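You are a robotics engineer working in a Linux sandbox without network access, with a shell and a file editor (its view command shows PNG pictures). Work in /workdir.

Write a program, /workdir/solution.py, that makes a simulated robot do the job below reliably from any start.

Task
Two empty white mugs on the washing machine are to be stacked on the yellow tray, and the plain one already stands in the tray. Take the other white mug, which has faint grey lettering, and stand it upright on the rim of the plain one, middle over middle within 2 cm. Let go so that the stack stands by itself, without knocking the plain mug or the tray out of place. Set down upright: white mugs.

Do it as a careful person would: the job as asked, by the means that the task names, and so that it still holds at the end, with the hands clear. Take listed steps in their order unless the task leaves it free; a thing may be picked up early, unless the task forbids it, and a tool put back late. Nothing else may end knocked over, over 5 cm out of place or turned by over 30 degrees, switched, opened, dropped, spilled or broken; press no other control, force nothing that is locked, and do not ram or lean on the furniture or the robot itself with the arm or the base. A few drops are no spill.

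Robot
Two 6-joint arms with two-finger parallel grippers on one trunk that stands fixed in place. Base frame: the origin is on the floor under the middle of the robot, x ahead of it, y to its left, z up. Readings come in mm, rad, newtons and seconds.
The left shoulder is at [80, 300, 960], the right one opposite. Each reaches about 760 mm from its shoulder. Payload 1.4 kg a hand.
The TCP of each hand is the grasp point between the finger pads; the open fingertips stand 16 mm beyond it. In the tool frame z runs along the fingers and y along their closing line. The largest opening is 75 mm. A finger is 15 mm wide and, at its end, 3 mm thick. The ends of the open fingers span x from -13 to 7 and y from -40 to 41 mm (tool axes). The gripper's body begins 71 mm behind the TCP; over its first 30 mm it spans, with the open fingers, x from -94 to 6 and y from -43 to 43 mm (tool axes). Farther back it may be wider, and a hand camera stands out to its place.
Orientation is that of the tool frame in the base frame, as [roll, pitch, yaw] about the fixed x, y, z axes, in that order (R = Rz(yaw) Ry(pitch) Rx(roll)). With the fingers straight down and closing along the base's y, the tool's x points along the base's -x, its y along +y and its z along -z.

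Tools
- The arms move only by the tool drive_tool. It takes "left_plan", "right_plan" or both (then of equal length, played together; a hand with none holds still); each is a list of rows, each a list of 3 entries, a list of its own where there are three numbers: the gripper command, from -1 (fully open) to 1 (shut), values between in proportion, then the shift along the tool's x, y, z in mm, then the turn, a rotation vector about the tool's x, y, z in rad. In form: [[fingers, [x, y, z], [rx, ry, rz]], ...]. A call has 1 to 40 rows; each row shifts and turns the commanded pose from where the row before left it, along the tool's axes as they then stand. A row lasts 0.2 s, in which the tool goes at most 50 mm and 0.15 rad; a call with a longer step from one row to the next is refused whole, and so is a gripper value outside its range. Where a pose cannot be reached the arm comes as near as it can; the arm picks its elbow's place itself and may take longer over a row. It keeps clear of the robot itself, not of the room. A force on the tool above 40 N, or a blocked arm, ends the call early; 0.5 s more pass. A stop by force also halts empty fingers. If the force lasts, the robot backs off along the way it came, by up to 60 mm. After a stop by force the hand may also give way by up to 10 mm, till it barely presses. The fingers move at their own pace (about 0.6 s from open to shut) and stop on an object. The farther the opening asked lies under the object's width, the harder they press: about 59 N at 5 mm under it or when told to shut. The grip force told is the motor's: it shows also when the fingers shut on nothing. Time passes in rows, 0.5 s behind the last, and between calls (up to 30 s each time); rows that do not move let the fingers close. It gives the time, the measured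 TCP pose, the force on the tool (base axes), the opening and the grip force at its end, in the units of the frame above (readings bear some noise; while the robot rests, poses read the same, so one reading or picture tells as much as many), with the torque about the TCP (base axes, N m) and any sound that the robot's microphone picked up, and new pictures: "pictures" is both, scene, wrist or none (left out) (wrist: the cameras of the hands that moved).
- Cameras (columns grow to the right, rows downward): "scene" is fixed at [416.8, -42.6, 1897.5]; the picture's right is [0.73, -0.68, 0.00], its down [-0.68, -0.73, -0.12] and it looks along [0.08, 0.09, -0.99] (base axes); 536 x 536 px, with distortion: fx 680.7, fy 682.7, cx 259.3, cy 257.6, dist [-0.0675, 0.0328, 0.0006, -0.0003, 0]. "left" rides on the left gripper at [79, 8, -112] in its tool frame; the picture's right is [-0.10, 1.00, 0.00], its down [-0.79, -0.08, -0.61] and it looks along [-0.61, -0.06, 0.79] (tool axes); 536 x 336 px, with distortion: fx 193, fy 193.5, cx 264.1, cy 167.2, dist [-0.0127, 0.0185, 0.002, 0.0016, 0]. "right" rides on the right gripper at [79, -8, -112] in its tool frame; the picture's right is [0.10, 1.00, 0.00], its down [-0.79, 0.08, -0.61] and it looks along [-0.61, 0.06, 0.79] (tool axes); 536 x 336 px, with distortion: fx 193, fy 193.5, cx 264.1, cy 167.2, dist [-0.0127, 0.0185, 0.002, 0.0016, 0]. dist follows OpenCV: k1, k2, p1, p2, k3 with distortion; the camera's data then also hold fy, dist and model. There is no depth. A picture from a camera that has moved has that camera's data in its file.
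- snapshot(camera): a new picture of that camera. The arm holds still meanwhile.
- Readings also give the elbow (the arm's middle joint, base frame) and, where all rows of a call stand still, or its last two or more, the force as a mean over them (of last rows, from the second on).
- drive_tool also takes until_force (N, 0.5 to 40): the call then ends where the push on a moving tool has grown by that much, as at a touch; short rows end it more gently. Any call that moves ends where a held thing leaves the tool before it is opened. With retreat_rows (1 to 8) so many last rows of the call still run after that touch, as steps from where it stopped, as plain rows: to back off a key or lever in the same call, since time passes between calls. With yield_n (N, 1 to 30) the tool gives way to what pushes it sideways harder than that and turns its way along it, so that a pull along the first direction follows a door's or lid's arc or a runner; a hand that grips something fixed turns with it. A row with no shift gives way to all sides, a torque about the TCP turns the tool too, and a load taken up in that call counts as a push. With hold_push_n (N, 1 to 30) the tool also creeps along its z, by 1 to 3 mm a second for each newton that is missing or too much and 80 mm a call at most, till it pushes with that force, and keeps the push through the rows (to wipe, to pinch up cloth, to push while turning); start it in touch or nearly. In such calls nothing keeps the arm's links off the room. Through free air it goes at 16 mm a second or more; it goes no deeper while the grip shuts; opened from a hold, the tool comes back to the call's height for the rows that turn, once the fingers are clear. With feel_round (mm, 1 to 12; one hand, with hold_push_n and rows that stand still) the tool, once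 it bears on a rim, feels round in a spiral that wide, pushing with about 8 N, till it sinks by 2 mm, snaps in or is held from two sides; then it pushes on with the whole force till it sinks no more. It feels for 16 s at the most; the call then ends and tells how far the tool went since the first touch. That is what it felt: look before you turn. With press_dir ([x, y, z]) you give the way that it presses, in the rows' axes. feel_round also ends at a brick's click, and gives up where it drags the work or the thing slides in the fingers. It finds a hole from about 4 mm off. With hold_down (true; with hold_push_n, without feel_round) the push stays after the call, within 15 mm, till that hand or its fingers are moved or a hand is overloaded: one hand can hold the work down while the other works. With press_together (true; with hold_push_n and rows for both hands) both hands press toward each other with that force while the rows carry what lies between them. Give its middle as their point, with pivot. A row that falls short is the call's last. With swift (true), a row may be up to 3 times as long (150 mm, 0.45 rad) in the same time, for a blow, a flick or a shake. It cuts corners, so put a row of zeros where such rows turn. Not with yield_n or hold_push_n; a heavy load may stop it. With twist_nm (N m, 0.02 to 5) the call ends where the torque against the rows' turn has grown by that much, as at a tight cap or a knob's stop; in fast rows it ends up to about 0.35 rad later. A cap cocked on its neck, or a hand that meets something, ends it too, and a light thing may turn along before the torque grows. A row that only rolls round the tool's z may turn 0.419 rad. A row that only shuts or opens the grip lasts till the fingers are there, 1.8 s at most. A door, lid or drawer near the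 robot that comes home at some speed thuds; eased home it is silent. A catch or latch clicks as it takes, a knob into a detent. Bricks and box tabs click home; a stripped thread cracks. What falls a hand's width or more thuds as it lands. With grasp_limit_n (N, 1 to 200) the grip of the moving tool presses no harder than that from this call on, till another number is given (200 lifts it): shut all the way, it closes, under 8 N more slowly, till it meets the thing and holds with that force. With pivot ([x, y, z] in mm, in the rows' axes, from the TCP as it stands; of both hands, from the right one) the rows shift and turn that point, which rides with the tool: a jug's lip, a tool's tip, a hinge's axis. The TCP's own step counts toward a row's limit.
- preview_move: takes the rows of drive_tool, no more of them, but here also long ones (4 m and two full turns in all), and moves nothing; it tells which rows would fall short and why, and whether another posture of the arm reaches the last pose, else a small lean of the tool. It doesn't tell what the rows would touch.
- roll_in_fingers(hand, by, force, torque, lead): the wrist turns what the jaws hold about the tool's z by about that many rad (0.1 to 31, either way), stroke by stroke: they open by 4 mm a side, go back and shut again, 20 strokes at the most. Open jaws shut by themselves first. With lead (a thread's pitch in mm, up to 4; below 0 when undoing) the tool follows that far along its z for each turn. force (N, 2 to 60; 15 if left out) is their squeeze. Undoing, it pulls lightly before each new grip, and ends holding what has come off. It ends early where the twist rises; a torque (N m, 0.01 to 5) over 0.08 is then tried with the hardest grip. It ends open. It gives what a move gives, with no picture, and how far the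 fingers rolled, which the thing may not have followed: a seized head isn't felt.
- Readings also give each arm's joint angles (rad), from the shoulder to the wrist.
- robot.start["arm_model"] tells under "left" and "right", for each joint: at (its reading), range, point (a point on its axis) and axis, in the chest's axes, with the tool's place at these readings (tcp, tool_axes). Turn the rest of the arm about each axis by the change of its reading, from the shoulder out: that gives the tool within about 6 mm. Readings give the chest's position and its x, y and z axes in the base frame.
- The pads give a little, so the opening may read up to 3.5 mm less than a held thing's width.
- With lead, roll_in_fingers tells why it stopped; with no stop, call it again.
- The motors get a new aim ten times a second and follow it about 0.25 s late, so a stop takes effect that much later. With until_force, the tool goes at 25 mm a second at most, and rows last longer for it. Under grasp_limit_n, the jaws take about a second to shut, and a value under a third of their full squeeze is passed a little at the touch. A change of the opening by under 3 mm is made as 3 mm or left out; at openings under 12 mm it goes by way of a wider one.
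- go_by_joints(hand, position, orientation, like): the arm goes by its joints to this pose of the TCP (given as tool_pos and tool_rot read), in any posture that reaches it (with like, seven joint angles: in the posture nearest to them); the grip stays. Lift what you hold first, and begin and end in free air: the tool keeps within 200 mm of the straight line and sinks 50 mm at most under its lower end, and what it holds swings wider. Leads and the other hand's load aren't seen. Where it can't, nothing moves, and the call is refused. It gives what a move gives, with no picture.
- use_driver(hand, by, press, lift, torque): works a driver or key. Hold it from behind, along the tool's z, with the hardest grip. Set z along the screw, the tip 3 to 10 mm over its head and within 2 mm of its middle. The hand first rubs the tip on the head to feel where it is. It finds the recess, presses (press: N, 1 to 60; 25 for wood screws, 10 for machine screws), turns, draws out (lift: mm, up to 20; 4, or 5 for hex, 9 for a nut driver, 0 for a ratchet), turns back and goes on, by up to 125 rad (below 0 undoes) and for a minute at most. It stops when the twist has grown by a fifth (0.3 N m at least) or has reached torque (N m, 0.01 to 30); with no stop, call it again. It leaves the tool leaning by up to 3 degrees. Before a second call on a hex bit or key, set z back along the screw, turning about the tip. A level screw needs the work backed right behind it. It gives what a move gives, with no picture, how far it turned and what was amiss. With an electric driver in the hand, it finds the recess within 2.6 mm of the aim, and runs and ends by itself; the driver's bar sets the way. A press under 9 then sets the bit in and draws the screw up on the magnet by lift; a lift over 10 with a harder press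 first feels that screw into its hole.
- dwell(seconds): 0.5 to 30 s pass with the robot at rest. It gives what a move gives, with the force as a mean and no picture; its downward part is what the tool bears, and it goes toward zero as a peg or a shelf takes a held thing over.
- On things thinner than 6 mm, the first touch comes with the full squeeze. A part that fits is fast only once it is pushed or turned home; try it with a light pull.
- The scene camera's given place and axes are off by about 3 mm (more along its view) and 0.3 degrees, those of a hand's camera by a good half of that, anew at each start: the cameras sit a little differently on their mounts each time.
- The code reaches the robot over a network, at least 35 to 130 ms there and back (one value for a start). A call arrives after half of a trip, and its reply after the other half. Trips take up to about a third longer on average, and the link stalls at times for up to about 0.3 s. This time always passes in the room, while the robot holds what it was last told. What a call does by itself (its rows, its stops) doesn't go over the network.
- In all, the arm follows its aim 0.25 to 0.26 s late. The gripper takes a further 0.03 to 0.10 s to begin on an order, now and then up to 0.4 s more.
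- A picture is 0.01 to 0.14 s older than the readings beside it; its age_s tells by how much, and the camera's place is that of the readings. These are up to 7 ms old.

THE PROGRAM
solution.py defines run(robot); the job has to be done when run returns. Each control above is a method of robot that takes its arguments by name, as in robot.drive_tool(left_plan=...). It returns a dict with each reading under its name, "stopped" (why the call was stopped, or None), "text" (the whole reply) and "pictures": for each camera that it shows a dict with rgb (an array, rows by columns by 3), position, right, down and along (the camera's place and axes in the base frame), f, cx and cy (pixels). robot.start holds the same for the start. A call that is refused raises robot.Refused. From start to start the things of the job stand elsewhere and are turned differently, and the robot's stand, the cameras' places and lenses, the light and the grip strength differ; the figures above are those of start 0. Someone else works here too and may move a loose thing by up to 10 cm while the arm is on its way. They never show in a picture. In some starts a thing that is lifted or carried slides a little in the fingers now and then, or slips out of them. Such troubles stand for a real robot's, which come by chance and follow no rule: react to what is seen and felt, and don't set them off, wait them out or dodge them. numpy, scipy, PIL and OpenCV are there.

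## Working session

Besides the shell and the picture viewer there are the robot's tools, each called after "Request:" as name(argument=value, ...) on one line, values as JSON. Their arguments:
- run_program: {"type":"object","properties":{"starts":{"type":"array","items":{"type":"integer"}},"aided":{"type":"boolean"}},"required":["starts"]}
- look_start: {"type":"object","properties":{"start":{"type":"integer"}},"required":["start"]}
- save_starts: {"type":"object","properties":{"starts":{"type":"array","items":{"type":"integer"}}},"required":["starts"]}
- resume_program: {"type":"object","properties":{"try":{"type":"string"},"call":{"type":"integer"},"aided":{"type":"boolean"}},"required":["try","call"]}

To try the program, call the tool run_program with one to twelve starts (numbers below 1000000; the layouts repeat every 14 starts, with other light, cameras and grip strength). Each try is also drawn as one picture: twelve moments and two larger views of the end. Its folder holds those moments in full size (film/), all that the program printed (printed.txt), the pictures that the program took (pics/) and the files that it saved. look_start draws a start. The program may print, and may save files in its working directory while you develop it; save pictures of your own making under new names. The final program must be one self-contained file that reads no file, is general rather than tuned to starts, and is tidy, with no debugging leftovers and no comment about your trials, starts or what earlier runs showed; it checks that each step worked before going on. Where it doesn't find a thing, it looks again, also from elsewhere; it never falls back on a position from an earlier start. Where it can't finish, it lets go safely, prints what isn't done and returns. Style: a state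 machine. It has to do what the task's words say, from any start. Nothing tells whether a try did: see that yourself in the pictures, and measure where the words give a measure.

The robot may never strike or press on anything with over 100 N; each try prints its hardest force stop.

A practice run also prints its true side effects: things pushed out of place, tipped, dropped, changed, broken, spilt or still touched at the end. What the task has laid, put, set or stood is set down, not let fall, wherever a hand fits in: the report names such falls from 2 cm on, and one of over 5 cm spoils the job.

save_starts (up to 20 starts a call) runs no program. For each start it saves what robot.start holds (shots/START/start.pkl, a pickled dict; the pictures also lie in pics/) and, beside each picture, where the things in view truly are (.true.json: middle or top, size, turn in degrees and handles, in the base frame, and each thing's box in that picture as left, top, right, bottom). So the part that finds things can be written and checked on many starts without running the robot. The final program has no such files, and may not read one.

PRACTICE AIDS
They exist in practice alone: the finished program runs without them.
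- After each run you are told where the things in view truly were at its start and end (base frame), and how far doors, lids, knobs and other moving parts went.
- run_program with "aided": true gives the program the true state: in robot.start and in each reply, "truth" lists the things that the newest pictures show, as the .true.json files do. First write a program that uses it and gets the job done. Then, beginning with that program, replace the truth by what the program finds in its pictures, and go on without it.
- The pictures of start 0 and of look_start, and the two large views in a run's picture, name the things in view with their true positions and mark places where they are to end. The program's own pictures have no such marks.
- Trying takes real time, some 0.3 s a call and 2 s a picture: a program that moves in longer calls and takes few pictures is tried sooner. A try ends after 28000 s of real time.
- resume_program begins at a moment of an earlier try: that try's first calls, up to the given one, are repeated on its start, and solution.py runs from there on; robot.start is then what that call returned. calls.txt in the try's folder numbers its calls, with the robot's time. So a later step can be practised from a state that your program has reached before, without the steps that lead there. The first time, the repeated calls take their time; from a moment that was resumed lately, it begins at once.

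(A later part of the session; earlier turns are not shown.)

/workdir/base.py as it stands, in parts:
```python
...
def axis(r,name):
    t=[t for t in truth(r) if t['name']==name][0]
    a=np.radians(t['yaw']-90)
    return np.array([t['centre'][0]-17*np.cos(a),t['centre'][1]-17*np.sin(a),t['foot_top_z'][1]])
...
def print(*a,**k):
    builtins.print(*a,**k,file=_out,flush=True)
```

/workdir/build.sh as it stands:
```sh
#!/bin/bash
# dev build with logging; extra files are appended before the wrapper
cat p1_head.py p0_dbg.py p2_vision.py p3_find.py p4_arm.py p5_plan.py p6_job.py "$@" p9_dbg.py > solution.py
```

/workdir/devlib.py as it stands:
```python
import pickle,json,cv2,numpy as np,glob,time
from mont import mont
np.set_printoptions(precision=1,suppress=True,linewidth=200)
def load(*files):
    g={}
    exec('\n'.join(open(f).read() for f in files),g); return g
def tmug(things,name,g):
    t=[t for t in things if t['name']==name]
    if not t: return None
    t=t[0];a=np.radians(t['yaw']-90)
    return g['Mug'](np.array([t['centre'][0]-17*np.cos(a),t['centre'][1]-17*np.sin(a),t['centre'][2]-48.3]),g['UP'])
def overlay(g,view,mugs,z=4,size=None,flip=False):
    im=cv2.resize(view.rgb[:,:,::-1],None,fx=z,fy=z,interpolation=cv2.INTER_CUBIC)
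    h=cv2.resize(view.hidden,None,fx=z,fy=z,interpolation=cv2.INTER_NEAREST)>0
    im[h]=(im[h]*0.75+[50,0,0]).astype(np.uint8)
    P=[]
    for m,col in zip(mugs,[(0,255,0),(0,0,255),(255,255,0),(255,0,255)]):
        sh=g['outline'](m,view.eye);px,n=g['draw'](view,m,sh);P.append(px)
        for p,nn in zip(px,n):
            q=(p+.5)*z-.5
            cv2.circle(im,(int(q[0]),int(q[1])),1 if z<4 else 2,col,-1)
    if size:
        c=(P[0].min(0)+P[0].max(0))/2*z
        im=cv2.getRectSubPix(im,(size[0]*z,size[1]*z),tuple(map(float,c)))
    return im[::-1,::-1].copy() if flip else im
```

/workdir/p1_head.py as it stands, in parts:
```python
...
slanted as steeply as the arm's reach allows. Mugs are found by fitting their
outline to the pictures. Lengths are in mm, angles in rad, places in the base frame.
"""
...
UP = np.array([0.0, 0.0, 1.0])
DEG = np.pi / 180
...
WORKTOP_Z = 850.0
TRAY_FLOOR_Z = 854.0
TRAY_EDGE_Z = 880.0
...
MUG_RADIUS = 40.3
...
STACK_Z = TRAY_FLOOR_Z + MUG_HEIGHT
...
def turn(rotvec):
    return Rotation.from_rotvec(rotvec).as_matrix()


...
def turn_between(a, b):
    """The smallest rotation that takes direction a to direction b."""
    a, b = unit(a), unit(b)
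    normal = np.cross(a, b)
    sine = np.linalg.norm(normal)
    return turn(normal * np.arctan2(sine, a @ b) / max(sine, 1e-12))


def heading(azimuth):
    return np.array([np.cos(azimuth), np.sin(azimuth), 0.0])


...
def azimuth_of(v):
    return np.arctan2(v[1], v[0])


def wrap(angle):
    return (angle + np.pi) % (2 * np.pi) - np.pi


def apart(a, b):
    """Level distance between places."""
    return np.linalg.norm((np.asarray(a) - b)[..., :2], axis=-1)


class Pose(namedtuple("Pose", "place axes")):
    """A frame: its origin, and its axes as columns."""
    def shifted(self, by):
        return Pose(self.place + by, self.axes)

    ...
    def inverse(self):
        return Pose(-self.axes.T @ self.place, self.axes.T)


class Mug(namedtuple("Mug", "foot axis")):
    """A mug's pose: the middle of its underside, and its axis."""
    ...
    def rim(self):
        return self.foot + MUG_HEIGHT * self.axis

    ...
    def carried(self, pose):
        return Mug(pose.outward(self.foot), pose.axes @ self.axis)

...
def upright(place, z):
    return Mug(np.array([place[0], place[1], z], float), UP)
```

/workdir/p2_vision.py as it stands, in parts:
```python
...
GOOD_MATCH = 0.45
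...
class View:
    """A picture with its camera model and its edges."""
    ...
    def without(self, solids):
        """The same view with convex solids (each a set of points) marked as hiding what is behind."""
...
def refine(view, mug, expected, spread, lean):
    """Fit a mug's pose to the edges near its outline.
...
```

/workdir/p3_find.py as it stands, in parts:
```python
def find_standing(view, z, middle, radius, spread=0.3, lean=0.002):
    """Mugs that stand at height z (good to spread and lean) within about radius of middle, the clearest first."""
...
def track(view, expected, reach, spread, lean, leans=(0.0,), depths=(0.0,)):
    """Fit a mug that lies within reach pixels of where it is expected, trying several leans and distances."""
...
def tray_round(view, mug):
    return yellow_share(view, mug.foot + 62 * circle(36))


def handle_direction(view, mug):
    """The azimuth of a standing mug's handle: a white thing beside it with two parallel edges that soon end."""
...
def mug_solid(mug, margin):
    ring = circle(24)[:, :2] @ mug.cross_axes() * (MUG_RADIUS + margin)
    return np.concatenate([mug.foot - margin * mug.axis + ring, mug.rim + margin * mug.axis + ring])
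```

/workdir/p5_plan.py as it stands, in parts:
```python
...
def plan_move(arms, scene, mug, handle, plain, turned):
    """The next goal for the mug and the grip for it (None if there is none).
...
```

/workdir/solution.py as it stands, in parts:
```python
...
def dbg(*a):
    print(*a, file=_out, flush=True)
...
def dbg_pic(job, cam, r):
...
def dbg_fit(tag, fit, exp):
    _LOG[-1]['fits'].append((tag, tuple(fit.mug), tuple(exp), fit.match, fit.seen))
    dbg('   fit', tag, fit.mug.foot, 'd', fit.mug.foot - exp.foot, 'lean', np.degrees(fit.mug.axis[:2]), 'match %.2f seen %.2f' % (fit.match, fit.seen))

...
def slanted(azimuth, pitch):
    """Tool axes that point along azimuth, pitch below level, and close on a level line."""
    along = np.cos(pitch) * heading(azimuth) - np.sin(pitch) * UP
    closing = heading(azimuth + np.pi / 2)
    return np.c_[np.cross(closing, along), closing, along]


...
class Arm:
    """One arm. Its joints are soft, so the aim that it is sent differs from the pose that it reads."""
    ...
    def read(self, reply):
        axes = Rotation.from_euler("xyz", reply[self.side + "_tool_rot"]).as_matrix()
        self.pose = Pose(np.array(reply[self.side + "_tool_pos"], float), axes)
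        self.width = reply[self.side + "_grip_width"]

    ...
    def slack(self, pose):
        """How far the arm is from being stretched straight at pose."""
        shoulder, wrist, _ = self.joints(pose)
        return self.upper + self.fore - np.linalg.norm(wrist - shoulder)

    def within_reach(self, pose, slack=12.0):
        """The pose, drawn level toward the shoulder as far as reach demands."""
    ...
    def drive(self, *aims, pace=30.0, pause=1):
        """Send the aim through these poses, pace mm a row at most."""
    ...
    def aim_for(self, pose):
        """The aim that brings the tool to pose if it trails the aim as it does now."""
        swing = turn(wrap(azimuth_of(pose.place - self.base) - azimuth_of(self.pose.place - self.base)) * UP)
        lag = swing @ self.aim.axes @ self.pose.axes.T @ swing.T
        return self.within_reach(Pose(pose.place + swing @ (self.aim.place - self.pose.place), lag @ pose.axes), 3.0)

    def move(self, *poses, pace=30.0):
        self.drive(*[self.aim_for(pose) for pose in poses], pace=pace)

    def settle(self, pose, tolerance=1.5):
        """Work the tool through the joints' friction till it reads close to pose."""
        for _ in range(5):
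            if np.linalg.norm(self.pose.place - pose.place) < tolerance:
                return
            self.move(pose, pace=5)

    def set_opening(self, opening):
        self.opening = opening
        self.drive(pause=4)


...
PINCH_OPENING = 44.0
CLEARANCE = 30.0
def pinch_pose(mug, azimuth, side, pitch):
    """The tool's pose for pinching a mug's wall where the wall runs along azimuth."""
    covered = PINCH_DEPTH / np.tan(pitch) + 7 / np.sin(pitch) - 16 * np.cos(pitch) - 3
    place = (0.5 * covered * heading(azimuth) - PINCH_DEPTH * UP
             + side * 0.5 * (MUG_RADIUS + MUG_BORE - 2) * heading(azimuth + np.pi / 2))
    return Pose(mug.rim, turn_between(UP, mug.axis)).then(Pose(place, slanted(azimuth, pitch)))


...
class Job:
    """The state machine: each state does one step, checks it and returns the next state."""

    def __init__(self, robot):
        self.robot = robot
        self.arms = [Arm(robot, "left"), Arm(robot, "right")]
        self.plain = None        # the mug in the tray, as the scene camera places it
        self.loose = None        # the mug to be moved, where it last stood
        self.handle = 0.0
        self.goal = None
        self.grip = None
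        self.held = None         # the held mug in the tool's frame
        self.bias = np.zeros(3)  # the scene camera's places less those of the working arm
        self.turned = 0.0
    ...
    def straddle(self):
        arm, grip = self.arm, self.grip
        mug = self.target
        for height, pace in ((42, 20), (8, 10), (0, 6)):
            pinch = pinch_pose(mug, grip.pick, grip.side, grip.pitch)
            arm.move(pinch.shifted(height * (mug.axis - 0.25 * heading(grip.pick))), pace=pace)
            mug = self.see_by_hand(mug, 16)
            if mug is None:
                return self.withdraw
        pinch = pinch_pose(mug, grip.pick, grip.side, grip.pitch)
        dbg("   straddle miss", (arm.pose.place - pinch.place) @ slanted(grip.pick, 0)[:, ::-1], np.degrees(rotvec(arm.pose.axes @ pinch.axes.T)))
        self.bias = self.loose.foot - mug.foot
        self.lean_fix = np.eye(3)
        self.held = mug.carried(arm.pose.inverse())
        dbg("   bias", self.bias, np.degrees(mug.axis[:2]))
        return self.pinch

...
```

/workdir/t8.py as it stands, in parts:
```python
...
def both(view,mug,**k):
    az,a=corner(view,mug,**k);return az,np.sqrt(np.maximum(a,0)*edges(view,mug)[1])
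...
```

```bash
cd /workdir; cat > p6_job.py <<'E'


# ----------------------------------------------------------------- the job

WORK_MIDDLE = np.array([520.0, 0.0, 0.0])
WELL_STACKED = 13.0  # the largest offset that is left as it is
MAX_SETBACKS = 8
SAG_OUT, SAG_DOWN, SAG_PITCH = 11.0, 21.0, 4 * DEG  # how the hand gives way under a mug


class Job:
    """The state machine: each state does one step, checks it and returns the next state.

    Mugs and goals are kept as the scene camera places them. The arm's readings differ from
    that by `bias` and `lean_fix`, which are measured anew wherever both are at hand.
    """

    def __init__(self, robot):
        self.robot = robot
        self.arms = [Arm(robot, "left"), Arm(robot, "right")]
        self.scene = None          # the view of the last survey
        self.plain = None          # the mug in the tray
        self.lettered = None       # the mug to be moved, where it was last seen
        self.home = None           # where it last stood on the worktop
        self.handle = None
        self.first_handle = None
        self.goal = None
        self.grip = None
        self.held = None           # the lettered mug in the tool's frame, while it is pinched
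        self.bias = np.zeros(3)
        self.lean_fix = np.eye(3)
        self.plain_hidden = False  # the plain mug is in place but can't be seen under the held one
        self.reseats = 0
        self.moves = 0
        self.setbacks = []

    def run(self):
        state = self.clear_view
        while state is not None:
            dbg("STATE", state.__name__)
            try:
                state = state()
            except Halted as reason:
                state = self.setback(f"the arm halted ({reason})")

    @property
    def arm(self):
        return self.grip.arm

    @property
    def stacking(self):
        return self.goal.foot[2] == STACK_Z

    @property
    def holding(self):
        return self.held is not None and self.arm.opening == 0 and self.arm.width > 1

    def setback(self, trouble):
        """Note what went wrong and choose the state that makes a fresh try possible."""
        print("Setback:", trouble)
        dbg("SETBACK", trouble)
        self.setbacks.append(trouble)
        if len(self.setbacks) > MAX_SETBACKS + 2:
            return self.give_up
        if self.holding:
            return self.put_back
        return self.withdraw if self.grip else self.clear_view

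    # Seeing.

    def look(self, camera):
        reply = self.robot.snapshot(camera=camera)
        dbg_pic(self, camera, reply)
        return View(reply["pictures"][camera])

    def look_from_above(self):
        solids = [solid + self.bias for arm in self.arms for solid in arm.solids(arm.pose, arm.width)]
        return self.look("scene").without(solids)

    def identify(self, view, mugs):
        """Tell the mug in the tray from the other one; either may be missing."""
        in_tray = [mug for mug in mugs if tray_round(view, mug) > 0.3]
        if self.plain is None:
            plain = max(in_tray, key=lambda mug: tray_round(view, mug), default=None)
        else:
            plain = min(in_tray, key=lambda mug: apart(mug.foot, self.plain.foot), default=None)
        return plain, next((mug for mug in mugs if mug is not plain), None)

    def see_by_hand(self, expected, reach, lean=0.07, depth=16.0):
        """The mug near its expected pose, as the working hand's camera and the arm's readings place it."""
        view = self.look(self.arm.side)
        for wider in (1, 3):
            leans = lean * np.arange(-wider, wider + 1)
            depths = depth * np.linspace(-1, 1, 5) * (wider + 1) / 2
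            fit = track(view, expected, min(reach * wider, View.BORDER), 3 * [20 * wider], 0.12 * wider, leans, depths)
            dbg_fit("hand", fit, expected)
            if fit.match > GOOD_MATCH:
                return fit.mug
        return None

    def held_well(self):
        """Measure anew how the mug lies in the fingers, and whether it is still deep enough in them."""
        mug = self.see_by_hand(self.held.carried(self.arm.pose), 20)
        if mug is None:
            return False
        self.held = mug.carried(self.arm.pose.inverse())
        self.lettered = self.held_in_scene()
        dbg("   held", slanted(0, self.grip.pitch) @ self.held.rim, np.degrees(slanted(0, self.grip.pitch) @ self.held.axis)[:2], "depth %.1f" % (self.held.rim @ self.held.axis))
        return self.held.rim @ self.held.axis > 0 and self.arm.width > 2

    def held_in_scene(self):
        mug = self.held.carried(self.arm.pose)
        return Mug(mug.foot + self.bias, self.lean_fix @ mug.axis)

    def see_held_from_above(self, scene, reach, lean):
        """Correct the arm's readings by where the scene camera sees the held mug."""
        expected = self.held_in_scene()
        fit = track(scene, expected, reach, (15, 15, 1), lean, (-lean, 0, lean))
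        dbg_fit("above", fit, expected)
        if fit.match < GOOD_MATCH:
            return False
        self.lettered = fit.mug
        self.bias[:2] += (fit.mug.foot - expected.foot)[:2]
        self.lean_fix = turn_between(expected.axis, fit.mug.axis) @ self.lean_fix
        dbg("   off goal", fit.mug.foot - self.goal.foot, "bias", self.bias)
        return True

    def see_plain_below(self, scene):
        """Fit the plain mug by what shows of it under the lettered one."""
        fit = track(scene.without([mug_solid(self.lettered, 3)]), self.plain, 6, (10, 10, 0.3), 0.002)
        dbg_fit("below", fit, self.plain)
        if fit.match < 0.38:
            return False
        self.plain = fit.mug
        self.goal = upright(self.plain.foot, STACK_Z)
        return True

    # Moving with the mug.

    def pose_for(self, foot, azimuth):
        """The tool's pose that holds the mug with its foot at foot, as upright as reach allows."""
        axes = slanted(azimuth, self.grip.pitch)
        axes = turn_between(self.lean_fix @ axes @ self.held.axis, UP) @ axes
        for _ in range(10):
            pose = Pose(foot - self.bias - axes @ self.held.foot, axes)
            if self.arm.slack(pose) >= 6:
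                break
            axes = turn(-DEG * heading(azimuth + np.pi / 2)) @ axes
        return self.arm.within_reach(pose, 6)

    def touch_down(self, seat, farthest):
        """Sink toward the pose seat in small steps till the mug bears on something; False if it doesn't."""
        arm = self.arm
        step, lost = 3.0, -13.0  # lost: the aim's travel that the tool has not followed, less the joints' friction
        for _ in range(int(farthest / step) + 8):
            height = arm.pose.place[2]
            aim = arm.aim_for(Pose(np.r_[seat.place[:2], height], seat.axes))
            arm.drive(aim.shifted(-step * UP), pace=6)
            sunk = height - arm.pose.place[2]
            lost = 0.0 if sunk > 0.7 * step else lost + step - sunk
            dbg("   lost %.1f gap %.1f" % (lost, arm.pose.place[2] - seat.place[2]))
            if lost > 9:
                return True
            if arm.pose.place[2] < seat.place[2] - 30:
                break
        return False

    def back_off(self):
        """Open the fingers if they pinch anything, and draw them up and back from the mug."""
        arm = self.arm
        self.held = None
        if 1 < arm.width < PINCH_OPENING - 4:
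            arm.set_opening(PINCH_OPENING)
        rise = min(self.lettered.rim[2] - self.bias[2] + 62 - arm.pose.place[2], 85)
        if rise > 0 and apart(arm.pose.place, arm.rest.place) > 50:
            back = -heading(azimuth_of(arm.pose.axes[:, 2]))
            arm.move(arm.within_reach(arm.pose.shifted(0.65 * rise * UP + 10 * back)),
                     arm.within_reach(arm.pose.shifted(rise * UP + 50 * back)), pace=15)

    # States.

    def clear_view(self):
        for arm in self.arms:
            arm.move(arm.pose.shifted(max(arm.rest.place[2] - 50 - arm.pose.place[2], 0) * UP), arm.rest, pace=40)
        return self.survey

    def survey(self):
        """Find the mugs from above: side by side, or stacked."""
        self.bias, self.lean_fix = np.zeros(3), np.eye(3)
        scene = self.scene = self.look_from_above()
        plain, lettered = self.identify(scene, find_standing(scene, WORKTOP_Z, WORK_MIDDLE, 420))
        dbg("   survey", plain and plain.foot, lettered and lettered.foot)
        if self.moves and (plain is None or lettered is None):
            on_top = find_standing(scene, STACK_Z, self.plain.foot, 130)
            if on_top:
                self.lettered = on_top[0]
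                return self.inspect
        if plain is None or lettered is None:
            return self.look_around
        guess = upright(plain.foot, TRAY_FLOOR_Z)
        self.plain = refine(scene, guess, guess, (20, 20, 0.3), 0.002).mug
        self.lettered = lettered
        self.handle = handle_direction(scene, lettered)
        return self.plan

    def look_around(self):
        """Look for both mugs with the hands' cameras."""
        for arm in self.arms:
            toward = azimuth_of(WORK_MIDDLE - arm.rest.place)
            arm.move(Pose(arm.rest.place + 70 * UP + 50 * heading(toward), slanted(toward, 45 * DEG)))
            view = self.look(arm.side).without(arm.solids(arm.pose, arm.width)[:1])
            arm.move(arm.rest)
            plain, lettered = self.identify(view, find_standing(view, WORKTOP_Z, WORK_MIDDLE, 300, 20, 0.08))
            dbg("   around", plain and plain.foot, lettered and lettered.foot)
            if plain is not None and lettered is not None:
                self.plain = upright(plain.foot, TRAY_FLOOR_Z)
                self.lettered = upright(lettered.foot, WORKTOP_Z)
                self.handle = handle_direction(view, lettered)
                return self.plan
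        return self.setback("the two mugs were not both found standing")

    def inspect(self):
        """Measure the stack."""
        top = refine(self.scene, self.lettered, self.lettered, (20, 20, 0.3), 0.05)
        under = self.scene.without([mug_solid(top.mug, 3)])
        below = track(under, upright(top.mug.foot, TRAY_FLOOR_Z), 28, (30, 30, 0.3), 0.002)
        dbg_fit("top", top, self.lettered)
        dbg_fit("below", below, self.plain)
        if below.match > GOOD_MATCH:
            self.plain = below.mug
        offset = apart(top.mug.foot, self.plain.foot)
        if offset <= WELL_STACKED and top.mug.tilt < 4 * DEG:
            print(f"Done: the mug stands on the plain one, {offset:.0f} mm from its middle.")
            dbg("DONE", offset)
            return None
        self.setbacks.append(f"the mug stands {offset:.0f} mm off the plain one's middle, "
                             f"tilted by {top.mug.tilt / DEG:.0f} degrees")
        print("Setback:", self.setbacks[-1])
        self.lettered = top.mug
        self.handle = handle_direction(self.scene, top.mug)
        return self.plan

    def plan(self):
        if len(self.setbacks) > MAX_SETBACKS or self.moves > MAX_SETBACKS:
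            return self.give_up
        if self.first_handle is None:
            self.first_handle = self.handle
        if self.home is None or (self.lettered.foot[2] < TRAY_EDGE_Z and tray_round(self.scene, self.lettered) < 0.3):
            self.home = self.lettered
        turned = wrap(self.handle - self.first_handle)
        self.goal, self.grip = plan_move(self.arms, self.scene, self.lettered, self.handle, self.plain, turned)
        if self.grip is None:
            return self.setback("no hand reaches both mugs")
        dbg("   plan", "handle %.0f" % np.degrees(self.handle), self.goal.foot, self.arm.side, self.grip.side, np.degrees(self.grip[2:5]))
        return self.approach

    def approach(self):
        """Bring the open hand to where its camera sees the mug from close by."""
        arm, grip = self.arm, self.grip
        pinch = pinch_pose(self.lettered, grip.pick, grip.side, grip.pitch)
        viewpoint = arm.within_reach(pinch.shifted(75 * UP - 45 * heading(grip.pick)))
        arm.opening = PINCH_OPENING
        arm.move(arm.pose.shifted(25 * UP), arm.within_reach(viewpoint.shifted(35 * UP)), viewpoint, pace=40)
        mug = self.see_by_hand(self.lettered, 44)
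        if mug is None or apart(mug.foot, self.lettered.foot) > 40:
            return self.setback("the mug is no longer where it was seen")
        self.relate(mug)
        return self.straddle

    def relate(self, mug):
        """Take the difference between the scene camera and the arm from the standing mug as the hand sees it."""
        self.bias = self.lettered.foot - mug.foot
        self.lean_fix = turn_between(mug.axis, self.lettered.axis)

    def straddle(self):
        """Lower one finger inside the mug's wall and one outside it, looking on the way."""
        arm, grip = self.arm, self.grip
        mug = Mug(self.lettered.foot - self.bias, self.lean_fix.T @ self.lettered.axis)
        for height, pace in ((48, 20), (12, 10), (0, 6)):
            pose = pinch_pose(mug, grip.pick, grip.side, grip.pitch)
            pose = pose.shifted(height * (mug.axis - 0.25 * heading(grip.pick)))
            arm.move(pose, pace=pace)
            arm.settle(pose, 1.5 if height == 0 else 6)
            before, mug = mug, self.see_by_hand(mug, 16)
            if mug is None or apart(mug.foot, before.foot) > 15:
                return self.setback("the mug moved as the fingers came down")
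        self.relate(mug)
        self.held = mug.carried(arm.pose.inverse())
        miss = arm.pose.place - pinch_pose(mug, grip.pick, grip.side, grip.pitch).place
        dbg("   straddle miss", miss, "bias", self.bias, np.degrees(mug.axis[:2]))
        if np.linalg.norm(miss) > 7:
            return self.setback("the fingers did not come to lie about the mug's wall")
        return self.pinch

    def pinch(self):
        self.arm.set_opening(0.0)
        if self.arm.width > 16 or not self.held_well():
            self.back_off()
            return self.setback("the fingers did not close well on the mug's wall")
        return self.lift

    def lift(self):
        """Take up the mug's weight, against the arm's sag, and raise it."""
        arm = self.arm
        self.moves += 1
        self.plain_hidden, self.reseats = False, 0
        outward = heading(azimuth_of(arm.aim.place - arm.base))
        loaded = Pose(arm.aim.place + SAG_OUT * outward + SAG_DOWN * UP,
                      turn(SAG_PITCH * np.cross(outward, UP)) @ arm.aim.axes)
        arm.drive(arm.within_reach(loaded, 3), arm.within_reach(loaded.shifted(55 * UP - 8 * outward), 6), pace=12)
        if not self.held_well():
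            return self.setback("the mug slid too far in the fingers as it was lifted")
        return self.carry

    def carry(self):
        """Rise to the height of travel and bring the mug over its goal."""
        arm, grip = self.arm, self.grip
        here = self.held_in_scene().foot
        height = max(here[2], self.goal.foot[2] + CLEARANCE + 4)
        if height > here[2] + 10:
            arm.move(self.pose_for(upright(here, height).foot, grip.pick), pace=20)
            if not self.held_well():
                return self.setback("the mug slid too far in the fingers as it was raised")
        arm.move(self.pose_for(upright(self.goal.foot, height).foot, grip.place), pace=25)
        return self.align

    def align(self):
        """Hold the mug upright just over its goal, as the scene camera sees both."""
        for attempt in range(6):
            held_well = self.held_well()
            scene = self.look_from_above()
            seen = held_well and self.see_held_from_above(scene, 12 if attempt else 32, 0.06)
            if self.stacking:
                if not seen:
                    return self.setback("the mug was not seen to lie well in the fingers")
                if not self.see_plain_below(scene) and not self.plain_hidden:
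                    return self.find_plain
            close = apart(self.lettered.foot, self.goal.foot) < 6 and self.lettered.tilt < (2 + attempt) * DEG
            if not seen or (attempt and close):
                return self.lower
            self.arm.move(self.pose_for(self.goal.foot + 22 * UP, self.grip.place), pace=12)
        return self.setback("the mug could not be held over the plain one") if self.stacking else self.lower

    def find_plain(self):
        """Take the mug aside and look for the plain one anew."""
        grip = self.grip
        aside = 95 * grip.side * heading(grip.place + np.pi / 2) - 55 * heading(grip.place)
        self.arm.move(self.pose_for(self.goal.foot + (CLEARANCE + 8) * UP, grip.place),
                      self.pose_for(self.goal.foot + (CLEARANCE + 8) * UP + aside, grip.place), pace=25)
        scene = self.look_from_above().without([mug_solid(self.held_in_scene(), 8)])
        plain = self.identify(scene, find_standing(scene, TRAY_FLOOR_Z, self.plain.foot, 180))[0]
        if plain is None or not self.held_well():
            return self.setback("the plain mug is no longer where it was seen")
        self.plain, self.goal, self.plain_hidden = plain, upright(plain.foot, STACK_Z), True
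        return self.carry

    def lower(self):
        """Set the mug down by touch; on the plain mug, see that it sits over the middle."""
        seat = self.pose_for(self.goal.foot, self.grip.place)
        if not self.touch_down(seat, self.arm.pose.place[2] - seat.place[2] + 20):
            return self.setback("the mug met nothing where it was to be set down")
        if not self.stacking:
            return self.release
        held_well = self.held_well()
        gap = self.held_in_scene().foot[2] - STACK_Z
        dbg("   contact gap %.1f" % gap)
        if held_well and abs(gap) < 16:
            self.bias[2] -= gap
            scene = self.look_from_above()
            if self.see_held_from_above(scene, 12, 0.015):
                self.see_plain_below(scene)
                if apart(self.lettered.foot, self.goal.foot) < 9:
                    return self.release
        self.reseats += 1
        if self.reseats > 3:
            return self.setback("the mug could not be seated on the plain one's middle")
        self.arm.drive(self.arm.within_reach(self.arm.aim.shifted(55 * UP), 3), pace=8)
        return self.align

    def release(self):
        self.arm.set_opening(PINCH_OPENING)
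        if self.arm.width < PINCH_OPENING - 8:
            return self.setback("the fingers did not open")
        self.lettered = self.goal
        return self.withdraw

    def put_back(self):
        """Take the mug to where it last stood on the worktop, to be gripped anew."""
        arm = self.arm
        here = self.held_in_scene().foot
        if apart(here, self.home.foot) > MUG_RADIUS and apart(here, self.plain.foot) < 150:
            here = upright(here, max(here[2], STACK_Z + CLEARANCE + 15)).foot
            arm.move(self.pose_for(here, self.grip.place), pace=12)
        self.goal, self.grip = upright(self.home.foot, WORKTOP_Z), self.grip._replace(place=self.grip.pick)
        low = WORKTOP_Z + CLEARANCE + 10
        arm.move(self.pose_for(upright(self.goal.foot, max(here[2], low)).foot, self.grip.place),
                 self.pose_for(upright(self.goal.foot, low).foot, self.grip.place), pace=20)
        return self.align

    def withdraw(self):
        self.back_off()
        self.arm.opening = PINCH_OPENING
        self.arm.move(self.arm.rest, pace=35)
        return self.survey

    def give_up(self):
        try:
            if self.holding:
                self.touch_down(self.arm.pose.shifted(-200 * UP), 200)
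                self.lettered = self.held_in_scene()
            if self.grip:
                self.back_off()
                self.arm.move(self.arm.rest, pace=35)
        except Halted as reason:
            print(f"The arm halted on its way clear ({reason}).")
        print("Not done: the lettered mug does not stand on the middle of the plain one.",
              f"Last setback: {self.setbacks[-1]}." if self.setbacks else "")
        return None


def run(robot):
    Job(robot).run()
E
./build.sh; python3 -c "import ast;ast.parse(open('solution.py').read())"
cat > t2.py <<'E'
from devlib import *
import sys
g=load('p1_head.py','p2_vision.py','p3_find.py');globals().update(g)
for s in range(int(sys.argv[1]),int(sys.argv[2])):
    d=pickle.load(open(f'shots/{s}/start.pkl','rb'));T=json.load(open(f'shots/{s}/pics/000_scene.true.json'))['things']
    t0=time.process_time()
    v=View(d['pictures']['scene'])
    F=find_standing(v,850,np.array([520,0,0]),420)
    F.sort(key=lambda m:tray_round(v,m))
    tm=tmug(T,'wrapped mug blank',g).foot;tp=tmug(T,'plain mug',g).foot
    top=find_standing(v,STACK_Z,tp,130)
    print(s,len(F),(F[0].foot-tm)[:2],(F[-1].foot-tp)[:2],[round(float(tray_round(v,m)),2) for m in F],'h %.0f'%np.degrees(handle_direction(v,F[0])),'top',len(top),round(time.process_time()-t0,1))
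E
python3 t2.py 0 40
```

```text
0 2 [ 4. -0.] [4.9 0.4] [0.0, 0.75] h -3 top 0 1.4
1 2 [2.  3.2] [3.1 2.3] [0.0, 0.75] h -6 top 0 1.5
2 2 [-2.3 -3.5] [-1.5 -3.6] [0.0, 0.72] h 0 top 0 1.4
3 2 [12.6 -0.3] [14.   1.3] [0.0, 0.75] h 0 top 0 1.4
4 2 [0.6 2.7] [1.3 3.8] [0.0, 0.72] h 0 top 0 1.3
5 2 [-3.3  6.7] [-1.7  6.7] [0.0, 0.75] h 6 top 0 1.4
6 2 [ 4.  -0.3] [ 5.3 -0. ] [0.0, 0.72] h 3 top 0 1.4
7 2 [ 2.9 -3.8] [ 5.4 -2.6] [0.0, 0.72] h 3 top 0 1.6
8 2 [1.8 2.7] [1.7 4. ] [0.0, 0.81] h 6 top 0 1.5
9 2 [-6.2 -1.9] [-6.  -1.5] [0.0, 0.78] h 6 top 0 1.4
10 2 [-0.1  4.7] [3.6 5. ] [0.0, 0.72] h 3 top 0 1.4
11 2 [-0.5 -5.1] [ 0.4 -3.9] [0.0, 0.72] h 3 top 0 1.3
12 2 [ 4.1 -1.5] [ 5.3 -0.3] [0.08, 0.75] h 0 top 0 1.3
13 2 [-0.6 -0.7] [3.2 0.5] [0.0, 0.75] h 6 top 0 1.4
14 2 [-0.7  4.9] [0.4 8.8] [0.0, 0.69] h 0 top 0 1.4
15 2 [4.1 0.4] [4.2 3.5] [0.0, 0.69] h 0 top 0 1.4
16 2 [-2.6 -3.4] [-3.  -1.9] [0.0, 0.94] h 3 top 0 1.3
17 2 [0.6 2.9] [1.1 4. ] [0.0, 0.75] h -3 top 0 1.3
18 2 [3.2 4.2] [5.4 5.6] [0.0, 0.75] h 0 top 0 1.5
19 2 [ 2.7 -9.4] [ 5.4 -9. ] [0.0, 0.75] h 3 top 0 1.5
20 2 [2.4 0.7] [1.3 4.3] [0.0, 0.69] h -3 top 0 1.5
21 2 [9.4 0.9] [10.4  2.3] [0.0, 0.75] h 0 top 0 1.4
22 2 [3.4 1.6] [3.5 1.8] [0.0, 0.78] h 3 top 0 1.4
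23 2 [ 0.6 -5.8] [ 0.7 -4. ] [0.0, 0.78] h 6 top 0 1.5
24 2 [-3. -5.] [-0.1 -2.6] [0.0, 0.72] h 3 top 0 1.4
25 2 [-3.3  9.3] [-2.9 11.6] [0.0, 0.67] h -6 top 0 1.4
26 2 [ 3.2 -2.6] [ 5.  -2.6] [0.17, 0.75] h 0 top 0 1.5
27 2 [2.8 1.6] [3.6 2.5] [0.0, 0.72] h -3 top 0 1.5
28 2 [-4.3 -2.2] [-2.7 -2.9] [0.0, 0.72] h 0 top 0 1.4
29 2 [ 3.7 -4.4] [ 3.1 -2.3] [0.0, 0.75] h -3 top 0 1.4
30 2 [4.6 0.6] [3.6 2.9] [0.0, 0.75] h 0 top 0 1.5
31 2 [4.7 3.1] [6.4 3.4] [0.0, 0.72] h 0 top 0 1.4
32 2 [0.3 0.4] [0.5 0.1] [0.0, 0.72] h 0 top 0 1.4
33 2 [ 2.1 -0.1] [2.7 0.4] [0.0, 0.75] h 6 top 0 1.4
34 2 [-0.2 -5.6] [-0.9 -3.9] [0.0, 0.83] h 3 top 0 1.4
35 2 [ 0.1 -0.4] [1.  0.4] [0.0, 0.75] h 0 top 0 1.5
36 2 [ 5.3 -3.6] [ 6.6 -1.9] [0.0, 0.72] h -6 top 0 1.5
37 2 [-4.7 -2.2] [-2.3 -1.5] [0.0, 0.72] h 0 top 0 1.4
38 2 [-3.6  0.4] [-1.7 -0.1] [0.0, 0.72] h 3 top 0 1.5
39 2 [0.4 4.1] [-0.9  2.1] [0.0, 0.94] h 3 top 0 1.6
```

```bash
cd /workdir; cat > sm.py <<'E'
import sys,re,glob
for d in sorted(glob.glob('runs/%s*'%sys.argv[1])):
    L=open(d+'/out.txt').read().split('\n');o=[]
    for l in L:
        l=re.sub(r'\s+',' ',l).strip()
        if l.startswith('STATE'): o.append(l[6:])
        elif l.startswith(('SETBACK','DONE','plan','contact','straddle miss')): o.append('<'+l[:110].replace('straddle ','')+'>')
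    pics=[l for l in L if l.startswith('   pic') and 'wrapp' in l]
    print(d[5:],' '.join(o),'\n    END',pics[-1][3:] if pics else '')
E
```

```text
(no output)
```

Request:
run_program(starts=[0,1,3,4,5], aided=true)

```text
start 0: the program ran to its end; ended at 51 s after 45 calls; force stops 0; side effects: none; picture: runs/009_start0/film.png
truly, at the start (base frame, mm): wrapped mug blank middle [582.0, -97.0, 898.0], turned 90.0 degrees; plain mug middle [617.0, 130.0, 902.0], turned 90.0 degrees; washing machine start button middle [434.0, -205.0, 760.0], slid to -0.0 (shut 0.0, open 2.0); washing machine soap drawer middle [517.0, 236.0, 770.0], slid to 0.0 (shut 0.0, open 200.0); tumble dryer start button middle [414.0, 435.0, 760.0], slid to -0.0 (shut 0.0, open 2.0); washing machine power button middle [434.0, -100.0, 760.0], slid to -0.0 (shut 0.0, open 2.0); finished work tray middle [600.0, 130.0, 865.0], turned -180.0 degrees; washing machine program dial middle [426.0, 55.0, 776.0], turned to -0.0 degrees (shut 0.0, open 315.0); tumble dryer power button middle [414.0, 540.0, 760.0], slid to -0.0 (shut 0.0, open 2.0); lint roller middle [570.0, 600.0, 876.0], turned 100.0 degrees; tumble dryer program dial middle [406.0, 695.0, 776.0], turned to -0.0 degrees (shut 0.0, open 315.0); fabric softener middle [810.0, 170.0, 981.0], turned -100.0 degrees
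truly, at the end (base frame, mm): wrapped mug blank middle [619.0, 139.0, 999.0], turned 115.0 degrees; plain mug middle [617.0, 130.0, 902.0], turned 90.0 degrees; washing machine start button middle [434.0, -205.0, 760.0], slid to -0.0 (shut 0.0, open 2.0); washing machine soap drawer middle [517.0, 236.0, 770.0], slid to 0.0 (shut 0.0, open 200.0); washing machine power button middle [434.0, -100.0, 760.0], slid to -0.0 (shut 0.0, open 2.0); washing machine program dial middle [426.0, 55.0, 776.0], turned to -0.0 degrees (shut 0.0, open 315.0); finished work tray middle [600.0, 130.0, 865.0], turned -180.0 degrees; lint roller middle [570.0, 600.0, 876.0], turned 100.0 degrees; tumble dryer program dial middle [406.0, 695.0, 776.0], turned to -0.0 degrees (shut 0.0, open 315.0)
truly, parts that move: washing machine start button slides from 0 (shut) to 2 (open) mm: -0 at the start, -0 to -0 on the way, -0 at the end; washing machine soap drawer slides from 0 (shut) to 200 (open) mm: 0 at the start, 0 to 0 on the way, 0 at the end; tumble dryer start button slides from 0 (shut) to 2 (open) mm: -0 at the start, -0 to -0 on the way, -0 at the end; washing machine power button slides from 0 (shut) to 2 (open) mm: -0 at the start, -0 to -0 on the way, -0 at the end; washing machine program dial turns from 0 (shut) to 315 (open) degrees: -0 at the start, -0 to -0 on the way, -0 at the end; tumble dryer power button slides from 0 (shut) to 2 (open) mm: -0 at the start, -0 to -0 on the way, -0 at the end; tumble dryer program dial turns from 0 (shut) to 315 (open) degrees: -0 at the start, -0 to -0 on the way, -0 at the end
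Done: the mug stands on the plain one, 3 mm from its middle.

start 1: the program ran to its end; ended at 103 s after 84 calls; force stops 0; side effects: none; picture: runs/009_start1/film.png
truly, at the start (base frame, mm): wrapped mug blank middle [484.0, -225.0, 898.0], turned 90.0 degrees; plain mug middle [517.0, 80.0, 902.0], turned 90.0 degrees; washing machine start button middle [334.0, -255.0, 760.0], slid to -0.0 (shut 0.0, open 2.0); washing machine soap drawer middle [417.0, 186.0, 770.0], slid to 0.0 (shut 0.0, open 200.0); tumble dryer start button middle [314.0, 385.0, 760.0], slid to -0.0 (shut 0.0, open 2.0); washing machine power button middle [334.0, -150.0, 760.0], slid to -0.0 (shut 0.0, open 2.0); tumble dryer power button middle [314.0, 490.0, 760.0], slid to -0.0 (shut 0.0, open 2.0); finished work tray middle [500.0, 80.0, 865.0], turned -180.0 degrees; lint roller middle [470.0, 550.0, 876.0], turned 100.0 degrees; washing machine program dial middle [326.0, 5.0, 776.0], turned to -0.0 degrees (shut 0.0, open 315.0); fabric softener middle [710.0, 120.0, 981.0], turned -100.0 degrees; lid middle [710.0, 120.0, 1098.0], turned -100.0 degrees; laundry detergent middle [690.0, -120.0, 991.0], turned -90.0 degrees
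truly, at the end (base frame, mm): wrapped mug blank middle [518.0, 76.0, 999.0], turned 76.0 degrees; plain mug middle [517.0, 80.0, 902.0], turned 90.0 degrees; tumble dryer start button middle [314.0, 385.0, 760.0], slid to -0.0 (shut 0.0, open 2.0); washing machine start button middle [334.0, -255.0, 760.0], slid to -0.0 (shut 0.0, open 2.0); washing machine soap drawer middle [417.0, 186.0, 770.0], slid to 0.0 (shut 0.0, open 200.0); washing machine power button middle [334.0, -150.0, 760.0], slid to -0.0 (shut 0.0, open 2.0); lint roller middle [470.0, 550.0, 876.0], turned 100.0 degrees; finished work tray middle [500.0, 80.0, 865.0], turned -180.0 degrees; washing machine program dial middle [326.0, 5.0, 776.0], turned to -0.0 degrees (shut 0.0, open 315.0); laundry detergent middle [690.0, -120.0, 991.0], turned -90.0 degrees
truly, parts that move: washing machine start button slides from 0 (shut) to 2 (open) mm: -0 at the start, -0 to -0 on the way, -0 at the end; washing machine soap drawer slides from 0 (shut) to 200 (open) mm: 0 at the start, 0 to 0 on the way, 0 at the end; tumble dryer start button slides from 0 (shut) to 2 (open) mm: -0 at the start, -0 to -0 on the way, -0 at the end; washing machine power button slides from 0 (shut) to 2 (open) mm: -0 at the start, -0 to -0 on the way, -0 at the end; tumble dryer power button slides from 0 (shut) to 2 (open) mm: -0 at the start, -0 to -0 on the way, -0 at the end; washing machine program dial turns from 0 (shut) to 315 (open) degrees: -0 at the start, -0 to -0 on the way, -0 at the end
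Setback: the mug is no longer where it was seen
Done: the mug stands on the plain one, 1 mm from its middle.

start 3: the program ran to its end; ended at 44 s after 39 calls; force stops 0; side effects: none; picture: runs/009_start3/film.png
truly, at the start (base frame, mm): wrapped mug blank middle [591.0, -67.0, 898.0], turned 90.0 degrees; plain mug middle [567.0, 130.0, 902.0], turned 90.0 degrees; washing machine soap drawer middle [467.0, 236.0, 770.0], slid to 0.0 (shut 0.0, open 200.0); washing machine start button middle [384.0, -205.0, 760.0], slid to -0.0 (shut 0.0, open 2.0); tumble dryer start button middle [364.0, 435.0, 760.0], slid to -0.0 (shut 0.0, open 2.0); finished work tray middle [550.0, 130.0, 865.0], turned -180.0 degrees; washing machine power button middle [384.0, -100.0, 760.0], slid to -0.0 (shut 0.0, open 2.0); washing machine program dial middle [376.0, 55.0, 776.0], turned to -0.0 degrees (shut 0.0, open 315.0); tumble dryer power button middle [364.0, 540.0, 760.0], slid to -0.0 (shut 0.0, open 2.0); lint roller middle [520.0, 600.0, 876.0], turned 100.0 degrees; fabric softener middle [760.0, 170.0, 981.0], turned -100.0 degrees; laundry detergent middle [740.0, -70.0, 991.0], turned -90.0 degrees; lid middle [760.0, 170.0, 1098.0], turned -100.0 degrees
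truly, at the end (base frame, mm): wrapped mug blank middle [570.0, 131.0, 999.0], turned 88.0 degrees; plain mug middle [567.0, 130.0, 902.0], turned 90.0 degrees; washing machine start button middle [384.0, -205.0, 760.0], slid to -0.0 (shut 0.0, open 2.0); washing machine soap drawer middle [467.0, 236.0, 770.0], slid to 0.0 (shut 0.0, open 200.0); washing machine power button middle [384.0, -100.0, 760.0], slid to -0.0 (shut 0.0, open 2.0); finished work tray middle [550.0, 130.0, 865.0], turned 180.0 degrees; washing machine program dial middle [376.0, 55.0, 776.0], turned to -0.0 degrees (shut 0.0, open 315.0)
truly, parts that move: washing machine soap drawer slides from 0 (shut) to 200 (open) mm: 0 at the start, 0 to 0 on the way, 0 at the end; washing machine start button slides from 0 (shut) to 2 (open) mm: -0 at the start, -0 to -0 on the way, -0 at the end; tumble dryer start button slides from 0 (shut) to 2 (open) mm: -0 at the start, -0 to -0 on the way, -0 at the end; washing machine power button slides from 0 (shut) to 2 (open) mm: -0 at the start, -0 to -0 on the way, -0 at the end; washing machine program dial turns from 0 (shut) to 315 (open) degrees: -0 at the start, -0 to -0 on the way, -0 at the end; tumble dryer power button slides from 0 (shut) to 2 (open) mm: -0 at the start, -0 to -0 on the way, -0 at the end
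Done: the mug stands on the plain one, 3 mm from its middle.

start 4: the program ran to its end; ended at 67 s after 53 calls; force stops 0; side effects: none; picture: runs/009_start4/film.png
truly, at the start (base frame, mm): wrapped mug blank middle [399.0, -141.0, 898.0], turned 90.0 degrees; plain mug middle [517.0, 130.0, 902.0], turned 90.0 degrees; washing machine soap drawer middle [417.0, 236.0, 770.0], slid to 0.0 (shut 0.0, open 200.0); washing machine start button middle [334.0, -205.0, 760.0], slid to -0.0 (shut 0.0, open 2.0); finished work tray middle [500.0, 130.0, 865.0], turned -180.0 degrees; tumble dryer start button middle [314.0, 435.0, 760.0], slid to -0.0 (shut 0.0, open 2.0); washing machine power button middle [334.0, -100.0, 760.0], slid to -0.0 (shut 0.0, open 2.0); washing machine program dial middle [326.0, 55.0, 776.0], turned to -0.0 degrees (shut 0.0, open 315.0); lint roller middle [470.0, 600.0, 876.0], turned 100.0 degrees; fabric softener middle [710.0, 170.0, 981.0], turned -100.0 degrees; laundry detergent middle [690.0, -70.0, 991.0], turned -90.0 degrees; lid middle [710.0, 170.0, 1098.0], turned -100.0 degrees; lid middle [690.0, -70.0, 1116.0], turned -90.0 degrees
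truly, at the end (base frame, mm): wrapped mug blank middle [516.0, 139.0, 999.0], turned 114.0 degrees; plain mug middle [517.0, 130.0, 902.0], turned 90.0 degrees; washing machine start button middle [334.0, -205.0, 760.0], slid to -0.0 (shut 0.0, open 2.0); washing machine soap drawer middle [417.0, 236.0, 770.0], slid to 0.0 (shut 0.0, open 200.0); finished work tray middle [500.0, 130.0, 865.0], turned 180.0 degrees; washing machine power button middle [334.0, -100.0, 760.0], slid to -0.0 (shut 0.0, open 2.0); washing machine program dial middle [326.0, 55.0, 776.0], turned to -0.0 degrees (shut 0.0, open 315.0); lint roller middle [470.0, 600.0, 876.0], turned 100.0 degrees; fabric softener middle [710.0, 170.0, 981.0], turned -100.0 degrees; lid middle [710.0, 170.0, 1098.0], turned -100.0 degrees
truly, parts that move: washing machine soap drawer slides from 0 (shut) to 200 (open) mm: 0 at the start, 0 to 0 on the way, 0 at the end; washing machine start button slides from 0 (shut) to 2 (open) mm: -0 at the start, -0 to -0 on the way, -0 at the end; tumble dryer start button slides from 0 (shut) to 2 (open) mm: -0 at the start, -0 to -0 on the way, -0 at the end; washing machine power button slides from 0 (shut) to 2 (open) mm: -0 at the start, -0 to -0 on the way, -0 at the end; washing machine program dial turns from 0 (shut) to 315 (open) degrees: -0 at the start, -0 to -0 on the way, -0 at the end; tumble dryer power button slides from 0 (shut) to 2 (open) mm: -0 at the start, -0 to -0 on the way, -0 at the end
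Setback: the mug moved as the fingers came down
Done: the mug stands on the plain one, 2 mm from its middle.

start 5: the program ran to its end; ended at 142 s after 117 calls; force stops 0; side effects: none; picture: runs/009_start5/film.png
truly, at the start (base frame, mm): wrapped mug blank middle [480.0, -152.0, 898.0], turned 90.0 degrees; plain mug middle [517.0, 130.0, 902.0], turned 90.0 degrees; washing machine soap drawer middle [417.0, 236.0, 770.0], slid to 0.0 (shut 0.0, open 200.0); washing machine start button middle [334.0, -205.0, 760.0], slid to -0.0 (shut 0.0, open 2.0); finished work tray middle [500.0, 130.0, 865.0], turned -180.0 degrees; tumble dryer start button middle [314.0, 435.0, 760.0], slid to -0.0 (shut 0.0, open 2.0); washing machine power button middle [334.0, -100.0, 760.0], slid to -0.0 (shut 0.0, open 2.0); washing machine program dial middle [326.0, 55.0, 776.0], turned to -0.0 degrees (shut 0.0, open 315.0); lint roller middle [470.0, 600.0, 876.0], turned 100.0 degrees; fabric softener middle [710.0, 170.0, 981.0], turned -100.0 degrees; laundry detergent middle [690.0, -70.0, 991.0], turned -90.0 degrees; lid middle [710.0, 170.0, 1098.0], turned -100.0 degrees; lid middle [690.0, -70.0, 1116.0], turned -90.0 degrees
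truly, at the end (base frame, mm): wrapped mug blank middle [517.0, 132.0, 999.0], turned 95.0 degrees; plain mug middle [517.0, 130.0, 902.0], turned 90.0 degrees; washing machine start button middle [334.0, -205.0, 760.0], slid to -0.0 (shut 0.0, open 2.0); washing machine soap drawer middle [417.0, 236.0, 770.0], slid to 0.0 (shut 0.0, open 200.0); finished work tray middle [500.0, 130.0, 865.0], turned -180.0 degrees; washing machine power button middle [334.0, -100.0, 760.0], slid to -0.0 (shut 0.0, open 2.0); washing machine program dial middle [326.0, 55.0, 776.0], turned to -0.0 degrees (shut 0.0, open 315.0); fabric softener middle [710.0, 170.0, 981.0], turned -100.0 degrees; lid middle [710.0, 170.0, 1098.0], turned -100.0 degrees
truly, parts that move: washing machine soap drawer slides from 0 (shut) to 200 (open) mm: 0 at the start, 0 to 0 on the way, 0 at the end; washing machine start button slides from 0 (shut) to 2 (open) mm: -0 at the start, -0 to -0 on the way, -0 at the end; tumble dryer start button slides from 0 (shut) to 2 (open) mm: -0 at the start, -0 to -0 on the way, -0 at the end; washing machine power button slides from 0 (shut) to 2 (open) mm: -0 at the start, -0 to -0 on the way, -0 at the end; washing machine program dial turns from 0 (shut) to 315 (open) degrees: -0 at the start, -0 to -0 on the way, -0 at the end
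Setback: the mug moved as the fingers came down
Setback: the mug slid too far in the fingers as it was lifted
Done: the mug stands on the plain one, 0 mm from its middle.
```

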